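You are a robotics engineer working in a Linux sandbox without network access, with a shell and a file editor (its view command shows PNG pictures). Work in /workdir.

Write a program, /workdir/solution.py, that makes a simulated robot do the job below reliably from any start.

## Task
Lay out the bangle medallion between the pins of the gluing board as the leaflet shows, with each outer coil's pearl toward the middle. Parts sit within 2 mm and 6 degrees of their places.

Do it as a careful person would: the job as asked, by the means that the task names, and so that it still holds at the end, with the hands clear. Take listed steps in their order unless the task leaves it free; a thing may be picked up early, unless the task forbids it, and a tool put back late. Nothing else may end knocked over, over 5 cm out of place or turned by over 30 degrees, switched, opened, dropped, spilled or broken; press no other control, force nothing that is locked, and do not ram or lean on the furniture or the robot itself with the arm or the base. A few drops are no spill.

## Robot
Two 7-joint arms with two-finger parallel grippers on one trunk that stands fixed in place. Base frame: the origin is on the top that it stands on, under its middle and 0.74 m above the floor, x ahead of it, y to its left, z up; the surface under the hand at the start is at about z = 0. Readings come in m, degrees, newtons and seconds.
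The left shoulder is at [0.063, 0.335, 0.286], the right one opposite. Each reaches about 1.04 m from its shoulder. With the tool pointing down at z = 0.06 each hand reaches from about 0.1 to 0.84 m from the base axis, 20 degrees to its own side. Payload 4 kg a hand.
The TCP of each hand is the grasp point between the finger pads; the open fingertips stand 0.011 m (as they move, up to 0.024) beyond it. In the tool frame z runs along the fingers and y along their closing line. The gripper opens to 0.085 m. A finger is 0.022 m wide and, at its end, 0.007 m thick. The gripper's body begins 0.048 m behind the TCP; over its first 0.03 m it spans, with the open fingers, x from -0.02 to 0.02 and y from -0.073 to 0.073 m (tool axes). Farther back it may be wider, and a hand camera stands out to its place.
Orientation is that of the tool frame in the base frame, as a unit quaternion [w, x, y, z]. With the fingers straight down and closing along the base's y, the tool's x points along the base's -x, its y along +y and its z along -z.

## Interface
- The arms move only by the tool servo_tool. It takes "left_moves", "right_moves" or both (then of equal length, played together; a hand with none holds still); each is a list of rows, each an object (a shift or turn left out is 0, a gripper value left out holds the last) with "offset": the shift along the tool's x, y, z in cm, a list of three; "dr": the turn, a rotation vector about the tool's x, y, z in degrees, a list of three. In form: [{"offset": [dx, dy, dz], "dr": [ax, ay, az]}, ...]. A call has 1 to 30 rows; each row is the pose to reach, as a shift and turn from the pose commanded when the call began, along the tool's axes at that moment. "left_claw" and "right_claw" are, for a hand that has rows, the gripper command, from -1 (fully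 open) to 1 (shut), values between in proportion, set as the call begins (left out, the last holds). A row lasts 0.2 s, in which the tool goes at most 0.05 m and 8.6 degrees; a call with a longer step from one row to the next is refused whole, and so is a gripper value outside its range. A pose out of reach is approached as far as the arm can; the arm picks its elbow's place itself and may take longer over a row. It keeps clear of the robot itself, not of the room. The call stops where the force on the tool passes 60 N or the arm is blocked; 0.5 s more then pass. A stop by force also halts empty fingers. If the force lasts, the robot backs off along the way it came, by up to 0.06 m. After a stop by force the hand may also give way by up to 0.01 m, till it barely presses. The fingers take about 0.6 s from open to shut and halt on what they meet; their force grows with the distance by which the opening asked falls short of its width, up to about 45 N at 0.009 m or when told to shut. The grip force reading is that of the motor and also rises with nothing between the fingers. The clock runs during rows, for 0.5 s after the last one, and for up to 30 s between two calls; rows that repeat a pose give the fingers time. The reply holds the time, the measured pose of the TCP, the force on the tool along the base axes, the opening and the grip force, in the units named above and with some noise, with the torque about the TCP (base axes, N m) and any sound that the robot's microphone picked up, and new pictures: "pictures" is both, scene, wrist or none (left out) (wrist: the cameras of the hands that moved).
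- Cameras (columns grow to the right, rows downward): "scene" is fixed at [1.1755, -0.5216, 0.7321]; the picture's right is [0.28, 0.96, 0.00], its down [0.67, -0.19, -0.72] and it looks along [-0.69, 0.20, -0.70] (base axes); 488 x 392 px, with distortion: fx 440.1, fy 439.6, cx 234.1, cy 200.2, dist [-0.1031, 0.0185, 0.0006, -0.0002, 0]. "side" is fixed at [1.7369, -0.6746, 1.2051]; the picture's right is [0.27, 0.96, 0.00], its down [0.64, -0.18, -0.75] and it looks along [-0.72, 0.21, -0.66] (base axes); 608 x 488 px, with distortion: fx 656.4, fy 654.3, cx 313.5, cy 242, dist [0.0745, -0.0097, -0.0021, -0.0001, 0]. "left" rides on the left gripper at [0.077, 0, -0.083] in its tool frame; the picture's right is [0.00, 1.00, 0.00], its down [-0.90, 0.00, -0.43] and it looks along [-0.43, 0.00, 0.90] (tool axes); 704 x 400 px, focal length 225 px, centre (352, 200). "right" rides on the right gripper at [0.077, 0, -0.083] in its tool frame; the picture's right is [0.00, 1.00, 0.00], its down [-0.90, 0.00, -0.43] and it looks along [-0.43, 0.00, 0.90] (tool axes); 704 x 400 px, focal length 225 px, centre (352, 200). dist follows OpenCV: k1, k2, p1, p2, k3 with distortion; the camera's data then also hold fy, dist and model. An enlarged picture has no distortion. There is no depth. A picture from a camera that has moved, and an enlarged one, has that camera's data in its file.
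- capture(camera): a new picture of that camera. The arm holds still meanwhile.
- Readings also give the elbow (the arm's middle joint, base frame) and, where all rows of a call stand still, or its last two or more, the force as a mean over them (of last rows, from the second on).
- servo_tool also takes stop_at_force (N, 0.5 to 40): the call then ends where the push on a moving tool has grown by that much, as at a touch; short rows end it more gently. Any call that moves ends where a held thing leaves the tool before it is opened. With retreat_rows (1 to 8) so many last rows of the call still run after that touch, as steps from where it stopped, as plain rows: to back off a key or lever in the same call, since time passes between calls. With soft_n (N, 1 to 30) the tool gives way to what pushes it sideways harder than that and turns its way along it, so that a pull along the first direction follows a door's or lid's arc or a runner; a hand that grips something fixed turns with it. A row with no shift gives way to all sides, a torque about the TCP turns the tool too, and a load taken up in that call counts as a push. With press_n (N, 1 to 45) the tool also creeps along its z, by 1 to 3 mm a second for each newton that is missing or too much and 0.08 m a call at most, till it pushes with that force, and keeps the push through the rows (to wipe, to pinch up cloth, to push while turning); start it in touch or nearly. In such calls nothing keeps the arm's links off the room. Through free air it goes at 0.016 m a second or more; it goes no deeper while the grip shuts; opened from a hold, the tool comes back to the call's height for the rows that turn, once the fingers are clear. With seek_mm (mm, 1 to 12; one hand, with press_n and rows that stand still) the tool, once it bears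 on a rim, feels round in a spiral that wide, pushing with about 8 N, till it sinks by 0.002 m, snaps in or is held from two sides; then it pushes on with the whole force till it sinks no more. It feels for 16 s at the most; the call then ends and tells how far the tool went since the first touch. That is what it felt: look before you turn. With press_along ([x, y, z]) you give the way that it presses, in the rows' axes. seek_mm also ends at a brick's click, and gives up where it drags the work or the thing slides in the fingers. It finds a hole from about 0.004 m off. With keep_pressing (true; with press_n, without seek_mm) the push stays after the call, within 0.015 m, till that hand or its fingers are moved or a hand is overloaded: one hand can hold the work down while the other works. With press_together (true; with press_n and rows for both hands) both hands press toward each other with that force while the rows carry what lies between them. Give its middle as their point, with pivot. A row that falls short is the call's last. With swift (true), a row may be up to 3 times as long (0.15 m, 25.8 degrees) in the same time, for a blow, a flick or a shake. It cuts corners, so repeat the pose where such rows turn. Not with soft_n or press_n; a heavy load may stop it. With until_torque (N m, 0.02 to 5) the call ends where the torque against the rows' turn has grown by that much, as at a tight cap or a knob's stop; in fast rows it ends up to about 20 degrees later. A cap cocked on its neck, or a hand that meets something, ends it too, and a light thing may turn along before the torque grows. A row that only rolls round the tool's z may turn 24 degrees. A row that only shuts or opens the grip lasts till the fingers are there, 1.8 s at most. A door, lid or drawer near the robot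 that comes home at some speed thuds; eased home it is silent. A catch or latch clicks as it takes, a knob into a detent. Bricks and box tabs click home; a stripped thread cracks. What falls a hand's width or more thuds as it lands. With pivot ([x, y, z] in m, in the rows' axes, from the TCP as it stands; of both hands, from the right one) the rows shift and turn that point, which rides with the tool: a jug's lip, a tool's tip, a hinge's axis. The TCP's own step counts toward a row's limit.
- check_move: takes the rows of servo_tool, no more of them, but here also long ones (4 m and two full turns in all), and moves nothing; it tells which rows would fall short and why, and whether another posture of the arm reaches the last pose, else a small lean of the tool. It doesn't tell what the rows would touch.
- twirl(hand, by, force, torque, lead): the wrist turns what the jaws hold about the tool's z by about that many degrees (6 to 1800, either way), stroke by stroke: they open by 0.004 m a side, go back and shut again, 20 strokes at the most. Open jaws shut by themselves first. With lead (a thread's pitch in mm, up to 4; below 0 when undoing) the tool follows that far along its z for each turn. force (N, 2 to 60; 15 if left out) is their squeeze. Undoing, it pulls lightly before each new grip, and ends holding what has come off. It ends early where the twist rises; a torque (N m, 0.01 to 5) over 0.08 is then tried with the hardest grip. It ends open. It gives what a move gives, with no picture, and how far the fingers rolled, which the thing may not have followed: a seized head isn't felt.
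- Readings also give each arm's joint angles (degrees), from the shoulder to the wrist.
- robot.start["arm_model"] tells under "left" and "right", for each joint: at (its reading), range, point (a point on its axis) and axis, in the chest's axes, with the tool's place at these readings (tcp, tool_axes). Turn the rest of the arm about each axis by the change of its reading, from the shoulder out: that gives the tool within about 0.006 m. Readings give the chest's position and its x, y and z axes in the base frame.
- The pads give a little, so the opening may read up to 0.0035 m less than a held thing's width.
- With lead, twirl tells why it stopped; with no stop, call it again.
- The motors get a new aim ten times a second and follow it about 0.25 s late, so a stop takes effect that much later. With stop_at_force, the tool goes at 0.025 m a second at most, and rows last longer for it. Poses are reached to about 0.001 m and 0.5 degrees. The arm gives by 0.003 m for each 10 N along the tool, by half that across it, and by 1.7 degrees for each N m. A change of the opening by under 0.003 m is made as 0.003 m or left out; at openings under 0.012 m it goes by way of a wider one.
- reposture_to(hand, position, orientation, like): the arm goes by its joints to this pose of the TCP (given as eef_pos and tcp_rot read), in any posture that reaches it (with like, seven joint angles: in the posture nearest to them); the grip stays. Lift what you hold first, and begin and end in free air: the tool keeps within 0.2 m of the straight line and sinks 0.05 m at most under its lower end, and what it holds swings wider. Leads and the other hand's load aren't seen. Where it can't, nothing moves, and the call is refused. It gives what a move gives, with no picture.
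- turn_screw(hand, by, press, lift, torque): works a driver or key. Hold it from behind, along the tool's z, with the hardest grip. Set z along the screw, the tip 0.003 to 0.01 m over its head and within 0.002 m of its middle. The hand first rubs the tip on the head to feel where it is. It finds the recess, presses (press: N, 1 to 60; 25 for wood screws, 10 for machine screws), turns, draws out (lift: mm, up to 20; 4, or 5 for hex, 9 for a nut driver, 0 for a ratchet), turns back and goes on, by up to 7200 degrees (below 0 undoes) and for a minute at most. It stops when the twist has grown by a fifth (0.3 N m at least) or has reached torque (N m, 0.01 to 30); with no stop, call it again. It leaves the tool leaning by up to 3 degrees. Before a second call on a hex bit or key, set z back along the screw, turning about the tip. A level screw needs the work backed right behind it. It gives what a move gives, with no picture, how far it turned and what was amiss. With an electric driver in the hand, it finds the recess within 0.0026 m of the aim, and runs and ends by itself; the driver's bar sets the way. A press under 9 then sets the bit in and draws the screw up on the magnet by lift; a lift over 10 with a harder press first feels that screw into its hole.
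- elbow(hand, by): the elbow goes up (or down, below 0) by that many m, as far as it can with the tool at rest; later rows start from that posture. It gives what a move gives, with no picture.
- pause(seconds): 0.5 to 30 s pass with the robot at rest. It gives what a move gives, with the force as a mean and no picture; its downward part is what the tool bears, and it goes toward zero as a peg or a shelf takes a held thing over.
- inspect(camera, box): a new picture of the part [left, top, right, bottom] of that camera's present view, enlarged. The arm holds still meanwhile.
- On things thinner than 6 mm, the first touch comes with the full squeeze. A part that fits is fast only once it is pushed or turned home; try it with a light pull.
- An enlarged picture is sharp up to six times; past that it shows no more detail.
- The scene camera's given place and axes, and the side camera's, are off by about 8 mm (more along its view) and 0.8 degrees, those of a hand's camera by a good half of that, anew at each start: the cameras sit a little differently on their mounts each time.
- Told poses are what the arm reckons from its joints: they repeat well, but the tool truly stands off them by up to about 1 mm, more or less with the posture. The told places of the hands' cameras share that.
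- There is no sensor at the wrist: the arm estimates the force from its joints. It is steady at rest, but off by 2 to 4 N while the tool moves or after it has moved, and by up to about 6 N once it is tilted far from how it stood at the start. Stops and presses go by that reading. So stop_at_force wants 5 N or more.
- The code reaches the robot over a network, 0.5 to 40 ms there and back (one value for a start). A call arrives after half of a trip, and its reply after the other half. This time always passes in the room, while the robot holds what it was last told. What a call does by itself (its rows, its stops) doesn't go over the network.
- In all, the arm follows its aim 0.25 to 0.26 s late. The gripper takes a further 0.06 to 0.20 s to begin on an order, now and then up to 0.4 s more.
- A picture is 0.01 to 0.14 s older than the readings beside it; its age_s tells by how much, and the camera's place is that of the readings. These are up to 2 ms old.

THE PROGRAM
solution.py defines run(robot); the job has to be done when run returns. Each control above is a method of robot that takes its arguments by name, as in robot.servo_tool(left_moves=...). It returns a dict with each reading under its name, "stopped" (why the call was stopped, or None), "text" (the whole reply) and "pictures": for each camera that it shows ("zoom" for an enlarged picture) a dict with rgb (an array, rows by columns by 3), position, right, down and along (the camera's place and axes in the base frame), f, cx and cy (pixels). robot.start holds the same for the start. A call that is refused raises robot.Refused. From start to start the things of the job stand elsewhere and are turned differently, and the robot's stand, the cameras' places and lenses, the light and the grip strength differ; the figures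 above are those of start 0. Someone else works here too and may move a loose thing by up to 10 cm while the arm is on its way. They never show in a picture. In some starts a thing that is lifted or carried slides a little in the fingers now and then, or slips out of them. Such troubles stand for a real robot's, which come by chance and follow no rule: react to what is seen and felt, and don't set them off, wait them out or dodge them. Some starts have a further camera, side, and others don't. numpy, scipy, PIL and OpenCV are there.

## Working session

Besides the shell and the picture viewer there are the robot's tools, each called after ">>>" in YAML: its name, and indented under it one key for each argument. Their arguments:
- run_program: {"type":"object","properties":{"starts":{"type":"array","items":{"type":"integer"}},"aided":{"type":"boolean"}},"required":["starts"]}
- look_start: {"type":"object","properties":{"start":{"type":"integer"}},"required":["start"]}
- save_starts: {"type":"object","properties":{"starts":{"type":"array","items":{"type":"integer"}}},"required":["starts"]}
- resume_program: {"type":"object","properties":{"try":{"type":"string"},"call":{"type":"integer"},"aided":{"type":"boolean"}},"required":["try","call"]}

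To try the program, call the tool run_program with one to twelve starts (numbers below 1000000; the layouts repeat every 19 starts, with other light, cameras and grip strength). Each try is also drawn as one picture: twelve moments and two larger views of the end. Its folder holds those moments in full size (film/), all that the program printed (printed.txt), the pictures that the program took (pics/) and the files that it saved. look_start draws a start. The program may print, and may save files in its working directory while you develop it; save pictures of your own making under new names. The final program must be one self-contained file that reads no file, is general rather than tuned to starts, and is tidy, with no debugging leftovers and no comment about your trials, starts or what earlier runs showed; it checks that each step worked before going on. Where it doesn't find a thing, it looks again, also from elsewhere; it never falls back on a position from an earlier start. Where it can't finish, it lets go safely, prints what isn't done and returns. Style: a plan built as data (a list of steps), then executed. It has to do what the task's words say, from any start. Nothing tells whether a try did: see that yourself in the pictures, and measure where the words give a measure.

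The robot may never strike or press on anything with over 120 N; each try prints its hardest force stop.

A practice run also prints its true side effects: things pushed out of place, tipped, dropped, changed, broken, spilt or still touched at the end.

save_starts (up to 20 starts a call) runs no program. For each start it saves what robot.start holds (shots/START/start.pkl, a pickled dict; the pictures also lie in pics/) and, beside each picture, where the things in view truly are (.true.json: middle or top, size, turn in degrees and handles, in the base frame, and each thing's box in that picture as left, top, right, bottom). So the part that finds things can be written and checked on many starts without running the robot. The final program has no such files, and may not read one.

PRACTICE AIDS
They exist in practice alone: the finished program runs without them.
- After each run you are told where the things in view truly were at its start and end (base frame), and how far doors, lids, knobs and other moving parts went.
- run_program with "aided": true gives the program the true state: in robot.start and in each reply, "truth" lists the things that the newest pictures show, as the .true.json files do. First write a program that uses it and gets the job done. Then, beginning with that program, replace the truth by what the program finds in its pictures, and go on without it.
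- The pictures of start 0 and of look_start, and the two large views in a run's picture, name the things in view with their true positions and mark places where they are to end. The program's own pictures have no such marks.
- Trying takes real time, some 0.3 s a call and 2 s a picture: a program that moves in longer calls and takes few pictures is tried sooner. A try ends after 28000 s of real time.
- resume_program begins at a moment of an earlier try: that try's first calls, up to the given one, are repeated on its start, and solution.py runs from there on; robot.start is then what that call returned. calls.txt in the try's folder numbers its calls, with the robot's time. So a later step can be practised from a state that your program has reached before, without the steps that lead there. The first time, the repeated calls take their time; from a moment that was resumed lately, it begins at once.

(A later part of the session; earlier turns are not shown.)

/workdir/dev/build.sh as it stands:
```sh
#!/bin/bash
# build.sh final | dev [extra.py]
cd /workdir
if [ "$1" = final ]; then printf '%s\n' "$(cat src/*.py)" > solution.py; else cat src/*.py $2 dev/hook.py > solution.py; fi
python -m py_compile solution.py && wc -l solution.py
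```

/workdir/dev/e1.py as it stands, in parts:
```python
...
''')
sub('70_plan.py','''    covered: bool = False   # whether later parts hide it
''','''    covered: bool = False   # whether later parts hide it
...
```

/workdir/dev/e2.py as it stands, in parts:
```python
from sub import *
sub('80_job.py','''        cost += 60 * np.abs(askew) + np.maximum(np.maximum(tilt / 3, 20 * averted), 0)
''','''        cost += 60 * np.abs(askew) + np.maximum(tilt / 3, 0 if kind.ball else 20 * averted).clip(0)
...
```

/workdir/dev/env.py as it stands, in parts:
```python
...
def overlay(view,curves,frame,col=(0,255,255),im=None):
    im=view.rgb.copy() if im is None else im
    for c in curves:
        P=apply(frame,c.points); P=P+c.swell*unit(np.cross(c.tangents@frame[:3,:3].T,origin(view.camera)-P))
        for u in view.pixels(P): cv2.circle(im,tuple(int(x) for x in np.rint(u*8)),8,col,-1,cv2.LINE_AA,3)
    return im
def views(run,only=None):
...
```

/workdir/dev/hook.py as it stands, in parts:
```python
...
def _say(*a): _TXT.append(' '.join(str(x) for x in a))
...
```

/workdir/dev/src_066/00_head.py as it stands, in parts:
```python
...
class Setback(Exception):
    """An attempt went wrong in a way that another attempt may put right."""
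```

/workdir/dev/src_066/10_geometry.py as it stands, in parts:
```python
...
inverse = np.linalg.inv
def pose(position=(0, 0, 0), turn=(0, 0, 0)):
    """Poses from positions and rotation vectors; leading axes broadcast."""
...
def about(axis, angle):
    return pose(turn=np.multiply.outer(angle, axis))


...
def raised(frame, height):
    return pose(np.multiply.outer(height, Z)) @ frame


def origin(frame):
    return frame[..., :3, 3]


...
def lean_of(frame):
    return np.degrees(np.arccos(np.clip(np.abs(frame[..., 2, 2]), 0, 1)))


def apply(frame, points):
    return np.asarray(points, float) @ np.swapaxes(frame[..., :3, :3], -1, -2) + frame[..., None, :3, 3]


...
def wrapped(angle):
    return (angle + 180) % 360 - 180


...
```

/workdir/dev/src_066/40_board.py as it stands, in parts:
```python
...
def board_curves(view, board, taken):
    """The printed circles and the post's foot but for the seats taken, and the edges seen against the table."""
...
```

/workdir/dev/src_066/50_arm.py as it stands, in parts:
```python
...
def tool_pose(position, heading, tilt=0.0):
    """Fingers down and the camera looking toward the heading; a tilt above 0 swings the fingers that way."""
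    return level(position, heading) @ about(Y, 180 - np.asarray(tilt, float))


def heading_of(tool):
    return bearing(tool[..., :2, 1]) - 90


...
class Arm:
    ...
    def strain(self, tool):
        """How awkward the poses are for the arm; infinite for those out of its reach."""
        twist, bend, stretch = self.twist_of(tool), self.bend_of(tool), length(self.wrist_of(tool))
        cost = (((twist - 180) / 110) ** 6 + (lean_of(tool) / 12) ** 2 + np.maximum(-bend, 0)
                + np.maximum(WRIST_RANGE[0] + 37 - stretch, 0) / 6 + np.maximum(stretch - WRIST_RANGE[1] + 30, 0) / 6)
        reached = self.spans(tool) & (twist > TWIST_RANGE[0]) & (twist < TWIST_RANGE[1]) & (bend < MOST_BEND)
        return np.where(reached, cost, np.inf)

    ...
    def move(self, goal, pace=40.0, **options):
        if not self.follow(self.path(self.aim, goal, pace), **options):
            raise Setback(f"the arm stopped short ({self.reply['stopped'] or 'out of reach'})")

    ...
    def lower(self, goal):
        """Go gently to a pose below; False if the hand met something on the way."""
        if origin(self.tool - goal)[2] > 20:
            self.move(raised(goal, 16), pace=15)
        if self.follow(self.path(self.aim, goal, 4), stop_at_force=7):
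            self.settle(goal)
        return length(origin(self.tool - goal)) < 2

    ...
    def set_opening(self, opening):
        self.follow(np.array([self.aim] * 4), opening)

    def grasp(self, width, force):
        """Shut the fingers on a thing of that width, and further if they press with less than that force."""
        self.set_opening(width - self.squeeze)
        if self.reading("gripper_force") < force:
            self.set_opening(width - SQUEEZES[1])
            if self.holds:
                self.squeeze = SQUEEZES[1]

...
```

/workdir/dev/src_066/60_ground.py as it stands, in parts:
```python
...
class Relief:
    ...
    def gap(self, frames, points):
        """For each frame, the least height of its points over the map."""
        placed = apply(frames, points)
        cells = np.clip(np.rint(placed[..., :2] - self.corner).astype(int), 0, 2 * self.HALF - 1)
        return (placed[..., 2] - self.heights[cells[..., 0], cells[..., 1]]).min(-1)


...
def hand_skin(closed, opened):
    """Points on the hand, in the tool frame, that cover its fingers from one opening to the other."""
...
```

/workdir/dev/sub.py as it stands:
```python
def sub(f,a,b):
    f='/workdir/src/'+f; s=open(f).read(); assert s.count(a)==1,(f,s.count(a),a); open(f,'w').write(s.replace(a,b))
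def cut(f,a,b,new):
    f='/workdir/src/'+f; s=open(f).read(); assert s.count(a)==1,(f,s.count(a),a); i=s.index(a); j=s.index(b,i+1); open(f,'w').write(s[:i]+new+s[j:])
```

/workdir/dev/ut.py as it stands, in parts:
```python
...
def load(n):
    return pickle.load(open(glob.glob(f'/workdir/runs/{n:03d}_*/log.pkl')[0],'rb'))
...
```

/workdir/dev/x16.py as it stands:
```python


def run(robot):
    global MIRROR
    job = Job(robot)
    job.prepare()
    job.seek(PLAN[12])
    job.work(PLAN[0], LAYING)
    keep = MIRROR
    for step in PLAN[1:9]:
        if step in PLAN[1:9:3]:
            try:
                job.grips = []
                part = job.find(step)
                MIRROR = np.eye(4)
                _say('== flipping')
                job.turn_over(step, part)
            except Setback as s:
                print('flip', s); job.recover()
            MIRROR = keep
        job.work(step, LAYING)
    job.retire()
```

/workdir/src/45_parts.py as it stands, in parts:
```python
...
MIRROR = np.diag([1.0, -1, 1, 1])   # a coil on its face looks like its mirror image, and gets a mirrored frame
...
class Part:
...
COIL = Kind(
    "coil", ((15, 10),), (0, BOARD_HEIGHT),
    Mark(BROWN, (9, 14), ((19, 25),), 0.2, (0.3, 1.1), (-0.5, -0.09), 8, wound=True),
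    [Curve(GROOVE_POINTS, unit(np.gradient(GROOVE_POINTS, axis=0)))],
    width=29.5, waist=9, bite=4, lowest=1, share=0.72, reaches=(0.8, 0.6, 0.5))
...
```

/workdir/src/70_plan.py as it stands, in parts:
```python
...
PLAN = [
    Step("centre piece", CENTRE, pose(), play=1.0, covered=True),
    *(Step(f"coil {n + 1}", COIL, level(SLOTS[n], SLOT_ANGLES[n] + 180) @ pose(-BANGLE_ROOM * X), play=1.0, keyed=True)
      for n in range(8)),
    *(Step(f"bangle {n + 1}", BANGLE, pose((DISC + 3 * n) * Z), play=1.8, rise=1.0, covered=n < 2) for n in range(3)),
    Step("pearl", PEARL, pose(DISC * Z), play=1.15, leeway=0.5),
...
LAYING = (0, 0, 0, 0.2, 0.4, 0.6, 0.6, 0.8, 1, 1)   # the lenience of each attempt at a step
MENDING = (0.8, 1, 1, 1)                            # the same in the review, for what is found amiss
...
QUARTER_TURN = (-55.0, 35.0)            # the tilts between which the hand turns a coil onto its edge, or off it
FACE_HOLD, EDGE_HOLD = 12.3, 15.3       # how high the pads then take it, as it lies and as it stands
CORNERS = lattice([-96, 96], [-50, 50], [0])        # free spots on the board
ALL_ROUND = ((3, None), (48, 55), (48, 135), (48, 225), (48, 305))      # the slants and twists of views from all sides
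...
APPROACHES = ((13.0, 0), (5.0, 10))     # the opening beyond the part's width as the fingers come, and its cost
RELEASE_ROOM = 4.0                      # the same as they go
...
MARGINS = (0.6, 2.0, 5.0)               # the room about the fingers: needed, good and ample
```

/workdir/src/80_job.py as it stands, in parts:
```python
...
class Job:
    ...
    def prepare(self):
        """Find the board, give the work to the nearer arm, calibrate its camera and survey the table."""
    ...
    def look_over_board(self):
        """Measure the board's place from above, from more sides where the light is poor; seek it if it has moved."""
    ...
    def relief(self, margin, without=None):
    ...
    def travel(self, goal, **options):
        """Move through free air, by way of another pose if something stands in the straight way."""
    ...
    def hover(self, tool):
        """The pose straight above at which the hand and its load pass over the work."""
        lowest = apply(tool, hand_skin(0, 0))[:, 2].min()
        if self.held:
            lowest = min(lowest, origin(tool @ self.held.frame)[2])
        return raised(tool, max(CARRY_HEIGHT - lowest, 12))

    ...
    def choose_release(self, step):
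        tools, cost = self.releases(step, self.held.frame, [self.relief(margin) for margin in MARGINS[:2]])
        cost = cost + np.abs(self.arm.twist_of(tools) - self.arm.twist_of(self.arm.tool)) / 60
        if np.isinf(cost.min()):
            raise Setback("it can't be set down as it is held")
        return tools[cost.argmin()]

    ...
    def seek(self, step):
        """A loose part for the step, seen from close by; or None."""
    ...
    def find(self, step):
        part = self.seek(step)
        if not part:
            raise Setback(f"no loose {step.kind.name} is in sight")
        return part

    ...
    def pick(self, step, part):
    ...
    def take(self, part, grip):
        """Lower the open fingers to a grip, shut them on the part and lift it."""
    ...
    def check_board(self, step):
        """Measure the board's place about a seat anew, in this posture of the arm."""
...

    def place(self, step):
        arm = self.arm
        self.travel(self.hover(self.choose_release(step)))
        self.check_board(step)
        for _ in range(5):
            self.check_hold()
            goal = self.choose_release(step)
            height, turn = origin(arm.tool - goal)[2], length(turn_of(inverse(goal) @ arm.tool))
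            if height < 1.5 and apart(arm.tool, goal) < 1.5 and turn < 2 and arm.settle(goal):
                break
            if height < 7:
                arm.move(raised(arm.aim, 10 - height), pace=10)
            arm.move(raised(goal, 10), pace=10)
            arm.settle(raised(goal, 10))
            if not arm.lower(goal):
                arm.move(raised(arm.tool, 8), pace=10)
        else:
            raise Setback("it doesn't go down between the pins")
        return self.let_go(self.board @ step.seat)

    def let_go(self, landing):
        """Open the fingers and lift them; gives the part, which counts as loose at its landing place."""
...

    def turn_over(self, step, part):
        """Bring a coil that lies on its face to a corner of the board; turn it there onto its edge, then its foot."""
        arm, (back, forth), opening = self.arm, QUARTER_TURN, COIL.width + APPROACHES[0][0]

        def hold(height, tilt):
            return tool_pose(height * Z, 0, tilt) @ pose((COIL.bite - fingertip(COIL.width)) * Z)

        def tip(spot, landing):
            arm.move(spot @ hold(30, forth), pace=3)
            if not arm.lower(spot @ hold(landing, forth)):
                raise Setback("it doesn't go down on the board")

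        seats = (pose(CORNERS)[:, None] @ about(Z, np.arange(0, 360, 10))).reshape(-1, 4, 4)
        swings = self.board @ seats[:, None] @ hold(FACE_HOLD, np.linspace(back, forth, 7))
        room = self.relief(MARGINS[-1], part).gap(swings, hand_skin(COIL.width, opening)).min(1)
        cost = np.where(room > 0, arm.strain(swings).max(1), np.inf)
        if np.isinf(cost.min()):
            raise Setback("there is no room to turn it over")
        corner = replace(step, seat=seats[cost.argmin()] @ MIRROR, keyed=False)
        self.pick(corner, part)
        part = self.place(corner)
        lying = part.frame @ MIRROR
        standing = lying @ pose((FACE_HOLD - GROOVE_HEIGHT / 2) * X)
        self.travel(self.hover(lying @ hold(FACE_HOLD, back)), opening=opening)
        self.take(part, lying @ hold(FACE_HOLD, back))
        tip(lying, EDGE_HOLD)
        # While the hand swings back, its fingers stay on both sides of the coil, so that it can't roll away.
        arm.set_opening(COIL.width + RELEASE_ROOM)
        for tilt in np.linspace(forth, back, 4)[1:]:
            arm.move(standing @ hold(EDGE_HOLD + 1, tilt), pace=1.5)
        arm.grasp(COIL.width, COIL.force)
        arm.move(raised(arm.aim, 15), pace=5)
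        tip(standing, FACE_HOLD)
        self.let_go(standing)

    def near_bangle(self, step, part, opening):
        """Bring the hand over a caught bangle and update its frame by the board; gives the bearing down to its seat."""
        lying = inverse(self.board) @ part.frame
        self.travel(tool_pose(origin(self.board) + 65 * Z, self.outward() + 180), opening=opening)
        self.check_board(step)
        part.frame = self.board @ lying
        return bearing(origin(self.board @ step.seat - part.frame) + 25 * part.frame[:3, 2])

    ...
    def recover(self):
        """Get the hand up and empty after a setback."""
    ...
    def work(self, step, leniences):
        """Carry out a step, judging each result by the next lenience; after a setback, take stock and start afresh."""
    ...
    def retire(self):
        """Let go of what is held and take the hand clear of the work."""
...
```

```bash
cd /workdir/dev; cat > t122.py <<'E'
from env import *
for run in sys.argv[1:]:
    M=pickle.load(open(f'/workdir/runs/{run}/moves.pkl','rb')); print(run); last=-9
    for i,(b,g,t,n,fn,q) in enumerate(M):
        if lean_of(g)>20 or lean_of(b)>20 or (i-last<3 and last>0 and False):
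            tilt=-np.degrees(np.arcsin(g[2,0]))
            if abs(tilt-(-np.degrees(np.arcsin(b[2,0]))))>10: print(i,fn,n,'h%.0f tilt %.0f'%(wrapped(heading_of(g)),tilt),'err',origin(t-g).round(1),'q',q.round().astype(int))
            last=i
E
python t122.py 067_start0 067_start5 | cut -c1-130 | head -90
```

```text
067_start0
6 sweep 9 h121 tilt -25 err [0.  0.1 0. ] q [  27   27   19  126   40   24 -105]
7 sweep 9 h165 tilt 0 err [-0.3 -0.3 -0.1] q [-41  32 -36 107  24  49 -22]
8 sweep 9 h-150 tilt 20 err [ 0.8 -0.2  0.6] q [-17  42 -16  83  22  75  24]
9 sweep 9 h-105 tilt 0 err [-0.1  0.3 -0. ] q [-43  36 -34  99  24  53  75]
58 sweep 8 h115 tilt -55 err [-0.3 -0.9  0.3] q [  54   66   55  107   18   20 -106]
64 tip 12 h115 tilt 35 err [0.2 0.2 0.9] q [-36  73 -42  47  12  90 -55]
70 turn_over 12 h115 tilt 5 err [-0.5  0.5 -1.5] q [-28  54 -32  80  25  56 -72]
71 turn_over 7 h115 tilt -25 err [ 0.8  0.3 -0.1] q [   0   45   -7   99   50   38 -111]
72 turn_over 7 h115 tilt -55 err [-0.4  0.5  0.2] q [  30   57   14  105   74   46 -154]
75 tip 12 h115 tilt 35 err [ 0.2 -0.3 -0.5] q [-36  73 -45  49  15  89 -57]
80 sweep 7 h130 tilt 0 err [0.2 0.5 0.3] q [-27  45 -40  93  34  55 -74]
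91 sweep 9 h115 tilt -55 err [ 0.3 -0.1  0.3] q [  47   60   43  106   46   27 -131]
96 tip 12 h115 tilt 35 err [ 0.9 -0.4  0.3] q [-36  73 -41  46  12  91 -55]
100 turn_over 12 h115 tilt 5 err [-0.1  0.1  0.1] q [-28  54 -32  80  26  57 -73]
101 turn_over 7 h115 tilt -25 err [-0.8 -0.4  0.2] q [   0   45   -8  100   51   38 -111]
102 turn_over 7 h115 tilt -55 err [0.5 0.4 0.4] q [  30   57   14  105   73   45 -153]
105 tip 12 h115 tilt 35 err [ 0.4 -0.4 -0.4] q [-36  73 -44  49  14  90 -57]
109 sweep 7 h130 tilt 0 err [-0.6 -0.6  0.3] q [-28  45 -40  93  33  55 -74]
180 sweep 12 h115 tilt -55 err [ 0.1 -0.1  0.4] q [  53   66   54  106   21   21 -109]
191 tip 12 h115 tilt 35 err [0.3 0.8 1. ] q [-36  73 -42  47  13  91 -56]
195 sweep 12 h115 tilt -55 err [-0.5  0.1 -0.1] q [  36   55   24  106   66   40 -146]
206 sweep 9 h100 tilt 0 err [-0.1 -0.5 -0.8] q [-12  43 -16  85  14  54 -89]
285 sweep 11 h174 tilt -30 err [ 0.3 -0.6  0.4] q [-17  37 -10 117 -39  -5  45]
286 sweep 11 h115 tilt -55 err [ 0.1  0.2 -0.3] q [ 13  54 -10 105 -96 -63  25]
291 tip 12 h115 tilt 35 err [ 0.   0.8 -1. ] q [ -38   77  -56   47 -155  -92  118]
295 turn_over 12 h115 tilt 5 err [ 0.2 -0.5  0.3] q [ -35   59  -48   79 -139  -63   97]
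296 turn_over 8 h115 tilt -25 err [-0.2 -0.1  0.3] q [ -12   48  -28   99 -115  -50   59]
297 turn_over 7 h115 tilt -55 err [0.2 0.1 0. ] q [ 13  57 -12 104 -94 -65  22]
300 tip 12 h115 tilt 35 err [-0.7  0.1  0.8] q [ -39   76  -55   49 -157  -90  118]
317 travel 181 h76 tilt -3 err [ 0.6 -1.1 -0.1] q [ 26   6  49 116 -21  16 -66]
332 sweep 9 h115 tilt -55 err [ 0.1 -0.3  0.1] q [  54   67   55  106   16   21 -104]
337 tip 12 h115 tilt 35 err [ 0.5 -0.6  0.1] q [-35  72 -38  47   9  90 -53]
340 turn_over 12 h115 tilt 5 err [-0.1 -0.   0.9] q [-27  53 -30  80  23  56 -71]
341 turn_over 7 h115 tilt -25 err [0.3 0.2 0.3] q [   2   45   -5   99   49   37 -110]
342 turn_over 7 h115 tilt -55 err [-0.4  0.  -0.4] q [  33   57   18  105   71   43 -152]
345 tip 12 h115 tilt 35 err [-0.  -0.   0.4] q [-36  73 -43  48  13  90 -56]
354 sweep 7 h130 tilt 0 err [-0.8 -0.5  0.5] q [-26  44 -38  93  32  54 -72]
067_start5
7 sweep 9 h146 tilt -25 err [-0.   0.1  0.5] q [-47  29 -13 121 -40  27 105]
8 sweep 9 h-169 tilt -0 err [-0.5  0.1  0.3] q [ 12  31  35 106 -22  50  22]
10 sweep 9 h-79 tilt -0 err [ 0.   1.  -0.5] q [  9  34  24  97 -17  52 -79]
45 sweep 7 h-142 tilt -28 err [ 0.3  0.1 -0.2] q [ 26  44  34 106 -20  14 -24]
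46 sweep 7 h-115 tilt -55 err [ 0.3 -0.1  0.1] q [  54   68   55  100   12   27 -101]
54 tip 12 h-115 tilt 35 err [ 0.2 -0.5 -0.1] q [-30  73 -36  42   7  92 -55]
57 turn_over 12 h-115 tilt 5 err [-0.   0.6 -0.5] q [-22  55 -27  75  20  58 -72]
58 turn_over 7 h-115 tilt -25 err [ 0.4 -0.5  0.2] q [   6   47   -3   93   42   40 -106]
59 turn_over 7 h-115 tilt -55 err [0.  1.  0.3] q [  35   59   20   98   62   44 -143]
62 tip 12 h-115 tilt 35 err [0.5 0.5 0.4] q [-30  72 -35  44   5  90 -55]
67 sweep 7 h-130 tilt 0 err [-0.1  0.1  0.2] q [-17  44 -28  88  24  54 -68]
88 sweep 8 h-115 tilt -55 err [0.1 0.6 0.5] q [  34   56   19   98   62   45 -141]
93 tip 12 h-115 tilt 35 err [-0.2  0.  -0.2] q [-30  73 -34  42   5  92 -54]
98 turn_over 12 h-115 tilt 5 err [ 0.4 -0.4  0.5] q [-21  54 -25  75  18  58 -70]
99 turn_over 7 h-115 tilt -25 err [0.8 0.4 0.8] q [   8   47    0   93   40   40 -104]
100 turn_over 8 h-115 tilt -55 err [ 0.2  0.2 -0.4] q [  37   60   23   98   59   42 -141]
103 tip 12 h-115 tilt 35 err [ 0.3 -0.1  0.9] q [-29  72 -32  44   3  91 -54]
107 sweep 7 h-130 tilt 0 err [ 0.3 -0.1 -0.5] q [-16  44 -25  87  22  54 -67]
194 sweep 10 h-115 tilt -55 err [0.1 0.  0.2] q [  53   68   54   99   15   28 -104]
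199 tip 12 h-115 tilt 35 err [ 0.3  0.1 -0.3] q [-30  73 -34  41   6  92 -54]
204 turn_over 12 h-115 tilt 5 err [-0.3  0.3  0.7] q [-21  54 -26  75  19  58 -71]
205 turn_over 7 h-115 tilt -25 err [ 0.4 -0.4  0.2] q [   7   47   -1   93   40   40 -104]
206 turn_over 7 h-115 tilt -55 err [0.1 0.9 0.3] q [  37   60   23   99   60   42 -143]
209 tip 12 h-115 tilt 35 err [0.1 0.6 0. ] q [-30  72 -32  44   3  90 -54]
214 sweep 7 h-130 tilt 0 err [-0.  -0.7  0.3] q [-16  44 -26  87  22  54 -67]
227 sweep 9 h-115 tilt -55 err [ 0.1 -0.1 -0.3] q [  36   56   23   99   60   43 -140]
236 sweep 10 h-90 tilt 0 err [0.  0.1 0.4] q [-11  35 -11 100   9  45 -95]
254 sweep 10 h-115 tilt -55 err [0.6 0.3 0.8] q [  38   57   26   99   56   41 -137]
259 tip 12 h-115 tilt 35 err [0.8 0.2 0.8] q [-30  74 -37  41   8  93 -55]
268 turn_over 12 h-115 tilt 5 err [-0.1  0.7 -1.9] q [-22  55 -27  74  20  58 -72]
269 turn_over 7 h-115 tilt -25 err [-0.6  0.1 -1.4] q [   6   47   -3   93   44   41 -107]
270 turn_over 7 h-115 tilt -55 err [ 0.7  0.4 -1.1] q [  34   59   18   98   63   45 -144]
273 tip 12 h-115 tilt 35 err [ 0.3 -0.1  0.5] q [-30  72 -35  44   5  90 -55]
278 sweep 7 h-130 tilt 0 err [-0.3  0.2 -0.5] q [-17  44 -28  88  24  54 -68]
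413 sweep 8 h-150 tilt -28 err [-0.1 -0.5 -0.3] q [ 19  41  25 108  -8  10 -26]
414 sweep 8 h-115 tilt -55 err [-0.1 -0.4 -0.6] q [  54   68   55   99   11   27 -101]
423 tip 12 h-115 tilt 35 err [0.3 0.1 0.7] q [-30  73 -35  42   6  92 -55]
426 turn_over 12 h-115 tilt 5 err [ 0.1 -1.   0.3] q [-21  54 -26  75  20  58 -72]
427 turn_over 7 h-115 tilt -25 err [-0.5  0.2 -0.5] q [   6   47   -3   93   43   41 -107]
428 turn_over 7 h-115 tilt -55 err [-0.2 -0.1 -0. ] q [  36   59   20   98   62   44 -144]
431 tip 12 h-115 tilt 35 err [-0.1  0.3 -0.1] q [-30  72 -34  44   4  90 -54]
437 sweep 7 h-130 tilt -0 err [0.1 0.4 0.2] q [-17  44 -28  88  23  54 -68]
452 sweep 9 h-115 tilt -55 err [0.2 0.3 0.2] q [  34   56   20   99   62   45 -141]
459 tip 12 h-115 tilt 35 err [ 0.7 -0.   0.4] q [-29  73 -33  40   4  93 -54]
464 turn_over 12 h-115 tilt 5 err [0.  0.3 0.1] q [-20  54 -24  74  18  58 -70]
465 turn_over 7 h-115 tilt -25 err [-0.5 -0.8  0.3] q [   7   47   -1   93   40   40 -104]
466 turn_over 7 h-115 tilt -55 err [-0.1 -0.1  0.9] q [  38   60   24   98   59   41 -142]
469 tip 12 h-115 tilt 35 err [0.5 0.4 0.5] q [-29  72 -31  43   2  91 -54]
473 sweep 7 h-130 tilt -0 err [-0.5  0.6 -0.1] q [-16  43 -25  88  21  53 -66]
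```

```bash
cd /workdir/dev; cat > e3.py <<'E'
from sub import *
cut('80_job.py','''    def turn_over(self, step, part):''','''    def near_bangle(self, step, part, opening):''','''    def turn_over(self, step, part):
        """Bring a coil that lies on its face to a corner of the board; turn it there onto its edge, then its foot."""
        arm, (back, forth), opening = self.arm, QUARTER_TURN, COIL.width + APPROACHES[0][0]

        def hold(height, tilt):
            return tool_pose(height * Z, 0, tilt) @ pose(-PIVOT)

        def tip(spot):
            arm.move(spot @ hold(2 * EDGE_HOLD, forth), pace=3)
            if not arm.lower(spot @ hold(EDGE_HOLD, forth)):
                raise Setback("it doesn't go down on the board")

        seats = (pose(CORNERS)[:, None] @ about(Z, np.arange(0, 360, 10))).reshape(-1, 4, 4)
        swings = self.board @ seats[:, None] @ hold(np.linspace(FACE_HOLD, EDGE_HOLD, 7), np.linspace(back, forth, 7))
        room = self.relief(MARGINS[-1], part).gap(swings, hand_skin(COIL.width, opening)).min(1)
        cost = np.where(room > 0, arm.strain(swings).max(1), np.inf)
        if np.isinf(cost.min()):
            raise Setback("there is no room to turn it over")
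        corner = replace(step, seat=seats[cost.argmin()] @ MIRROR, keyed=False)
        self.pick(corner, part)
        part = self.place(corner)
        lying = part.frame @ MIRROR
        standing = lying @ pose(5 * X)
        self.travel(self.hover(lying @ hold(FACE_HOLD, 0)), opening=opening)
        arm.move(self.hover(lying @ hold(FACE_HOLD, back)))
        self.take(part, lying @ hold(FACE_HOLD, back))
        tip(lying)
        # While the hand swings back, its fingers stay on both sides of the coil, so that it can't roll away.
        arm.set_opening(COIL.width + RELEASE_ROOM)
        for tilt in np.linspace(forth, back, 4)[1:]:
            arm.move(standing @ hold(EDGE_HOLD, tilt), pace=1.5)
        arm.grasp(COIL.width, COIL.force)
        arm.move(raised(arm.aim, EDGE_HOLD), pace=5)
        tip(standing)
        self.let_go(standing)

''')
sub('80_job.py','''return tool_pose(height * Z, 0, tilt) @ pose(-PIVOT)''','''return tool_pose(np.multiply.outer(height, Z), 0, tilt) @ pose(-PIVOT)''')
sub('70_plan.py','''FACE_HOLD, EDGE_HOLD = 12.3, 15.3       # how high the pads then take it, as it lies and as it stands
''','''PIVOT = np.array([-5, 0, 20.0])         # the point of the pads that then lies on the coil's axis
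FACE_HOLD, EDGE_HOLD = 8.3, 15.5        # that point's height while the coil lies, and while it stands
''')
E
python e3.py; sed -i 's/if step in PLAN\[1:9:3\]:/if True:/' x16.py; ./build.sh dev dev/x16.py; awk 'length>120' ../src/*.py
```

```text
1811 solution.py
```

>>> run_program:
  starts: [6,8,2]
  aided: true

```text
start 6: the program ran to its end; ended at 1240 s after 992 calls; force stops 0; side effects: none; picture: runs/068_start6/film.png
truly, at the start (base frame, m): pink centre piece middle [0.438, -0.384, 0.006], turned 126.0 degrees; pearl coil middle [0.708, -0.509, 0.005], turned -61.0 degrees; pearl coil middle [0.798, -0.505, 0.005], turned -178.0 degrees; pearl coil middle [0.661, -0.56, 0.005], turned -130.0 degrees; pearl coil middle [0.723, -0.575, 0.005], turned -53.0 degrees; pearl coil middle [0.607, -0.605, 0.005], turned 103.0 degrees; pearl coil middle [0.652, -0.654, 0.005], turned -117.0 degrees; pearl coil middle [0.449, -0.65, 0.005], turned 157.0 degrees; pearl coil middle [0.668, -0.713, 0.005], turned 32.0 degrees; thin bangle middle [0.404, -0.232, 0.018], turned 141.0 degrees; thin bangle middle [0.342, -0.308, 0.018], turned 141.0 degrees; thin bangle middle [0.28, -0.384, 0.018], turned 141.0 degrees; hanging ring middle [0.309, -0.479, 0.004], turned -16.0 degrees; tight pompom middle [0.518, -0.689, 0.017], turned 109.0 degrees; medallion leaflet middle [0.248, -0.657, 0.133], turned 139.0 degrees; gluing board middle [0.532, -0.486, 0.016], turned 135.0 degrees
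truly, at the end (base frame, m): pink centre piece middle [0.532, -0.486, 0.024], turned 119.0 degrees; pearl coil middle [0.58, -0.487, 0.024], turned -2.0 degrees; pearl coil middle [0.498, -0.452, 0.023], turned 134.0 degrees; pearl coil middle [0.567, -0.521, 0.023], turned -42.0 degrees; pearl coil middle [0.567, -0.452, 0.023], turned 47.0 degrees; pearl coil middle [0.532, -0.535, 0.023], turned -90.0 degrees; pearl coil middle [0.532, -0.438, 0.023], turned 90.0 degrees; pearl coil middle [0.498, -0.52, 0.024], turned -136.0 degrees; pearl coil middle [0.483, -0.487, 0.023], turned -179.0 degrees; thin bangle middle [0.404, -0.232, 0.018], turned 141.0 degrees; thin bangle middle [0.342, -0.308, 0.018], turned 141.0 degrees; thin bangle middle [0.28, -0.384, 0.018], turned 141.0 degrees; loose pearl middle [0.64, -0.358, 0.017], turned 114.0 degrees; hanging ring middle [0.309, -0.479, 0.004], turned -16.0 degrees; tight pompom middle [0.505, -0.771, 0.017], turned 114.0 degrees; gluing board middle [0.532, -0.486, 0.016], turned 135.0 degrees
coil 1: it doesn't lie on its seat yet.
coil 2: it doesn't lie on its seat yet.
coil 3: it doesn't lie on its seat yet.
coil 3: it doesn't lie on its seat yet.
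coil 4: the board isn't where it was.
coil 4: it doesn't lie on its seat yet.
coil 4: it doesn't lie on its seat yet.
coil 5: the board isn't where it was.
coil 5: it doesn't lie on its seat yet.
coil 6: it doesn't lie on its seat yet.
coil 7: it doesn't lie on its seat yet.
coil 8: it doesn't lie on its seat yet.
real 594 s, 173 pictures

start 8: the program ran to its end; ended at 1096 s after 885 calls; force stops 0; side effects: none; picture: runs/068_start8/film.png
truly, at the start (base frame, m): pink centre piece middle [0.268, 0.479, 0.006], turned -44.0 degrees; pearl coil middle [0.509, 0.628, 0.005], turned 32.0 degrees; pearl coil middle [0.631, 0.688, 0.005], turned -110.0 degrees; pearl coil middle [0.544, 0.562, 0.005], turned -41.0 degrees; pearl coil middle [0.58, 0.602, 0.005], turned 79.0 degrees; pearl coil middle [0.591, 0.526, 0.005], turned 164.0 degrees; pearl coil middle [0.674, 0.616, 0.005], turned 13.0 degrees; pearl coil middle [0.692, 0.46, 0.005], turned -135.0 degrees; pearl coil middle [0.662, 0.532, 0.005], turned 133.0 degrees; thin bangle middle [0.257, 0.343, 0.018], turned -137.0 degrees; thin bangle middle [0.324, 0.271, 0.018], turned -137.0 degrees; thin bangle middle [0.391, 0.2, 0.018], turned -137.0 degrees; hanging ring middle [0.377, 0.608, 0.004], turned 164.0 degrees; tight pompom middle [0.46, 0.278, 0.017], turned 56.0 degrees; gluing board middle [0.487, 0.461, 0.016], turned -135.0 degrees; pearl stand middle [0.415, 0.348, 0.007], turned -127.0 degrees
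truly, at the end (base frame, m): pink centre piece middle [0.486, 0.46, 0.024], turned -58.0 degrees; pearl coil middle [0.487, 0.51, 0.023], turned 91.0 degrees; pearl coil middle [0.486, 0.412, 0.024], turned -91.0 degrees; pearl coil middle [0.535, 0.461, 0.023], turned 3.0 degrees; pearl coil middle [0.521, 0.495, 0.023], turned 44.0 degrees; pearl coil middle [0.521, 0.427, 0.023], turned -44.0 degrees; pearl coil middle [0.452, 0.427, 0.024], turned -134.0 degrees; pearl coil middle [0.438, 0.461, 0.024], turned 179.0 degrees; pearl coil middle [0.452, 0.495, 0.023], turned 136.0 degrees; thin bangle middle [0.257, 0.343, 0.018], turned -137.0 degrees; thin bangle middle [0.324, 0.271, 0.018], turned -137.0 degrees; thin bangle middle [0.391, 0.2, 0.018], turned -137.0 degrees; loose pearl middle [0.415, 0.348, 0.017], turned -127.0 degrees; hanging ring middle [0.377, 0.608, 0.004], turned 164.0 degrees; tight pompom middle [0.46, 0.278, 0.017], turned 56.0 degrees; gluing board middle [0.487, 0.461, 0.016], turned -135.0 degrees
coil 1: it doesn't lie on its seat yet.
coil 2: it doesn't lie on its seat yet.
coil 3: it doesn't lie on its seat yet.
coil 4: it doesn't lie on its seat yet.
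coil 5: it doesn't lie on its seat yet.
flip the board isn't where it was
coil 7: it doesn't lie on its seat yet.
coil 8: it doesn't lie on its seat yet.
real 514 s, 154 pictures

start 2: the program ran to its end; ended at 1214 s after 969 calls; force stops 0; side effects: none; picture: runs/068_start2/film.png
truly, at the start (base frame, m): pink centre piece middle [0.563, -0.248, 0.006], turned -111.0 degrees; pearl coil middle [0.675, -0.386, 0.005], turned -74.0 degrees; pearl coil middle [0.7, -0.515, 0.005], turned 136.0 degrees; pearl coil middle [0.656, -0.462, 0.005], turned -155.0 degrees; pearl coil middle [0.687, -0.573, 0.005], turned -49.0 degrees; pearl coil middle [0.589, -0.551, 0.005], turned 69.0 degrees; pearl coil middle [0.637, -0.639, 0.005], turned -81.0 degrees; pearl coil middle [0.488, -0.639, 0.005], turned 132.0 degrees; pearl coil middle [0.53, -0.664, 0.005], turned 39.0 degrees; thin bangle middle [0.37, -0.241, 0.018], turned 133.0 degrees; thin bangle middle [0.299, -0.308, 0.018], turned 133.0 degrees; thin bangle middle [0.227, -0.375, 0.018], turned 133.0 degrees; loose pearl middle [0.475, -0.284, 0.017], turned 138.0 degrees; hanging ring middle [0.401, -0.363, 0.004], turned 168.0 degrees; tight pompom middle [0.314, -0.538, 0.017], turned 159.0 degrees; medallion leaflet middle [0.229, -0.661, 0.133], turned 137.0 degrees
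truly, at the end (base frame, m): pink centre piece middle [0.497, -0.45, 0.024], turned -133.0 degrees; pearl coil middle [0.546, -0.451, 0.023], turned 1.0 degrees; pearl coil middle [0.532, -0.416, 0.023], turned 45.0 degrees; pearl coil middle [0.531, -0.485, 0.023], turned -48.0 degrees; pearl coil middle [0.496, -0.403, 0.024], turned 93.0 degrees; pearl coil middle [0.462, -0.485, 0.023], turned -137.0 degrees; pearl coil middle [0.449, -0.45, 0.023], turned -179.0 degrees; pearl coil middle [0.496, -0.5, 0.023], turned -90.0 degrees; pearl coil middle [0.462, -0.416, 0.023], turned 136.0 degrees; thin bangle middle [0.37, -0.241, 0.018], turned 133.0 degrees; thin bangle middle [0.299, -0.308, 0.018], turned 133.0 degrees; thin bangle middle [0.227, -0.375, 0.018], turned 133.0 degrees; loose pearl middle [0.475, -0.284, 0.017], turned 138.0 degrees; hanging ring middle [0.401, -0.363, 0.004], turned 168.0 degrees; tight pompom middle [0.314, -0.538, 0.017], turned 159.0 degrees; gluing board middle [0.497, -0.451, 0.016], turned 135.0 degrees
coil 1: it doesn't lie on its seat yet.
coil 2: it doesn't lie on its seat yet.
coil 3: it doesn't lie on its seat yet.
coil 4: it doesn't lie on its seat yet.
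coil 5: it doesn't lie on its seat yet.
coil 6: it doesn't lie on its seat yet.
coil 7: it doesn't lie on its seat yet.
coil 8: it doesn't lie on its seat yet.
real 564 s, 160 pictures
```

```bash
cd /workdir; for r in 068_start6 068_start8; do grep -n -B3 "!! place the board" runs/$r/trace.txt | cut -c1-170; done; grep -c STOPPED runs/068*/trace.txt; grep -h "lower False" runs/068*/trace.txt; grep -n "survey" runs/068_start6/trace.txt | cut -c1-400
```

```text
283-    picked op 29.3/18 [-0.3  0.2 28.7]
284-  view 84 check_board c461 t570 p[ 499.  -589.8   77. ] h101 tw131 lean0 wr521 q [-28  42   4  91  -4  47 -45] F [ 0.5 -0.3  0.1] op 29.3/17
285-    board [ 531.76 -486.33   17.74] -134.89 share 0.19/63
286:!! place the board isn't where it was
--
370-    picked op 29.3/19 [-0.4  0.3 29.6]
371-  view 108 check_board c589 t723 p[ 499.8 -589.4   77.3] h102 tw132 lean0 wr520 q [-32  42  -1  91   1  47 -48] F [-0.1 -0.5 -0.2] op 29.3/19
372-    board [ 531.86 -486.45   17.44] -134.95 share 0.19/56
373:!! place the board isn't where it was
391-    picked op 29.5/18 [-0.2 -0.1 28.9]
392-  view 112 check_board c636 t779 p[588.7 427.5  77.1] h-163 tw187 lean1 wr541 q [-25  47 -26  85  24  52 -25] F [0.  1.7 0.5] op 29.5/18
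393-    board [485.6  460.8   18.52] -45.15 share 0.20/51
394:!! place the board isn't where it was
runs/068_start2/trace.txt:0
runs/068_start6/trace.txt:0
runs/068_start8/trace.txt:0
15:  view 6 survey c20 t28 p[ 461.3 -544.2  317.1] h-108 tw280 lean0 wr568 q [-32  20  -6  80   2  80  99] F [-0.6 -0.4  0.3] op 85.3/0
16:  view 7 survey c21 t28 p[ 461.3 -544.2  317. ] h-108 tw280 lean0 wr568 q [-32  20  -6  80   2  80  99] F [-0.6 -0.4  0.3] op 85.3/0
17:  view 8 survey c23 t29 p[ 556.6 -575.2  316.4] h-108 tw278 lean0 wr651 q [-29  35  -6  56   3  89  97] F [-0.6 -1.2 -0.2] op 85.3/0
18:  view 9 survey c24 t29 p[ 556.6 -575.2  316.4] h-108 tw278 lean0 wr651 q [-29  35  -6  56   3  89  97] F [-0.6 -1.2 -0.2] op 85.3/0
19:  view 10 survey c27 t35 p[ 603.7 -427.6  316.8] h72 tw82 lean0 wr651 q [  5  36  33  58 -19  91 -85] F [-0.3 -2.9  0.1] op 85.3/0
20:  view 11 survey c28 t35 p[ 603.7 -427.7  316.8] h72 tw82 lean0 wr651 q [  5  36  33  58 -19  91 -85] F [-0.3 -2.9  0.1] op 85.3/0
21:  view 12 survey c30 t36 p[ 507.6 -397.9  316.6] h72 tw81 lean0 wr567 q [ 15  21  35  82 -12  81 -87] F [ 0.3 -1.4 -0.2] op 85.3/0
22:  view 13 survey c31 t36 p[ 507.7 -398.   316.6] h72 tw81 lean0 wr567 q [ 15  21  35  82 -12  81 -87] F [ 0.3 -1.4 -0.2] op 85.3/0
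23:survey cpu 10.3 ce(439,-384,0) co(667,-713,0) co(661,-560,0) co(605,-610,0) co(709,-509,0) co(717,-575,0) co(799,-505,0) co(451,-649,0) co(649,-650,0) ba(281,-385,16) ba(344,-309,16) ba(405,-233,16) pe(641,-358,12) ha(310,-479,0) po(519,-688,0) leaflet ([310.0, -584.0, 0.0, 0.0, 0.0, 50.0, 1.0], 0) rests 3
```

```bash
cd /workdir/dev; cat > t123.py <<'E'
from env import *
L=[]
for run,n in (('068_start6',84),('068_start8',112)):
    v=views(run,lambda i,e:i==n)[n]; b=v.e['board']
    L.append(overlay(v,board_curves(v,b,[s.seat for s in PLAN[:4]]),b))
cv2.imwrite('a.png',np.hstack(L)[...,::-1])
E
python t123.py; cd ..; cat runs/068*/trace.txt | grep "^    board" | sed 's/.*share //' | awk -F/ '{print $1}' | sort -n | head -30 | tr '\n' ' '
```

```text
0.19 0.19 0.20 0.20 0.22 0.23 0.23 0.24 0.25 0.25 0.25 0.25 0.25 0.26 0.28 0.29 0.31 0.31 0.31 0.31 0.32 0.32 0.33 0.34 0.38 0.39 0.40 0.41 0.41 0.42 
```

View /workdir/dev/a.png

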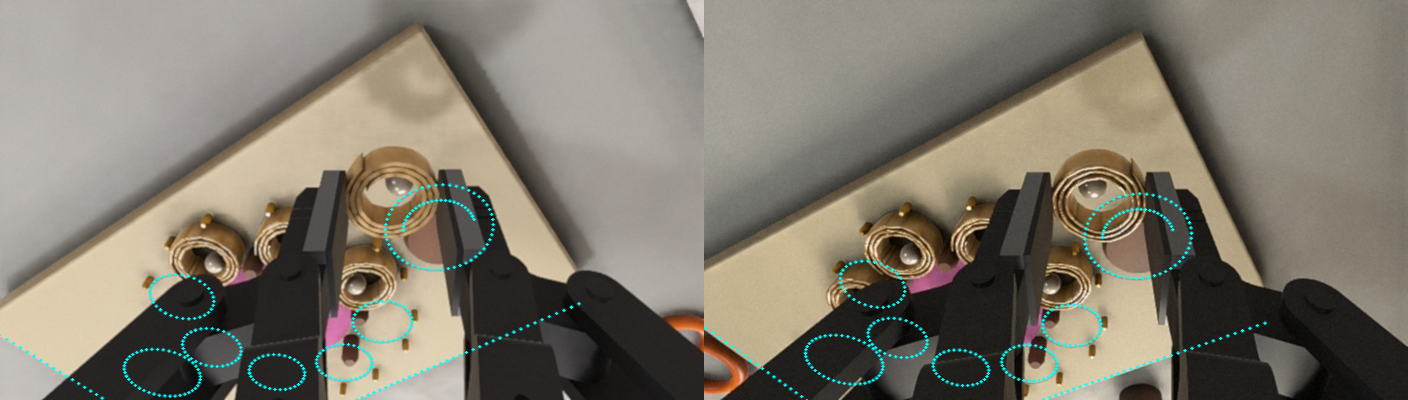

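```bash
cd /workdir/dev; cat > e4.py <<'E'
from sub import *
sub('80_job.py','''    def place(self, step):
        arm = self.arm
        self.travel(self.hover(self.choose_release(step)))
        self.check_board(step)
        for _ in range(5):
''','''    def place(self, step):
        self.travel(self.hover(self.choose_release(step)))
        self.check_board(step)
        return self.set_down(step)

    def set_down(self, step):
        """Lower the held part onto the seat below, correcting for how it sits in the fingers, and let go of it."""
        arm = self.arm
        for _ in range(5):
''')
sub('80_job.py','''        self.pick(corner, part)
        part = self.place(corner)
''','''        self.pick(corner, part)
        self.travel(self.hover(self.choose_release(corner)))
        part = self.set_down(corner)
''')
E
python e4.py
cat > x17.py <<'E'


def run(robot):
    job = Job(robot)
    job.prepare()
    job.seek(PLAN[12])
    job.work(PLAN[0], LAYING)
    rng = np.random.default_rng(int(1e4 * abs(robot.start["right_eef_pos"][0])))
    try:
        for step in PLAN[1:9]:
            try:
                job.grips = []
                part = job.find(step)
                job.pick(step, part)
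                spot = apply(job.board, [rng.uniform((-110, -85, 0), (110, 85, 0)) if rng.random() < 0.4 else origin(step.seat) + [*rng.uniform(-18, 18, 2), 0]])[0]
                job.travel(job.hover(tool_pose(spot + 30 * Z, heading_of(job.arm.tool), rng.choice([0, 0, 15, -20]))))
                job.arm.set_opening(40)
                _say('== dropped at', origin(inverse(job.board) @ pose(spot)).round())
                job.recover()
                job.look_over_board()
            except Setback as s:
                print('drop', s); job.recover()
            job.work(step, LAYING)
        for _ in range(2):
            job.handled = False
            job.look_over_board()
            for step in PLAN[1:9]:
                job.laid.remove(step)
                job.loose.append(Part(step.kind, job.board @ step.seat, traced=True))
                job.work(step, (step.leeway, *MENDING))
            if not job.handled: break
    except Setback as s:
        print('STOP', s)
    job.retire()
E
./build.sh dev dev/x17.py; awk 'length>120' ../src/*.py
```

```text
1828 solution.py
```

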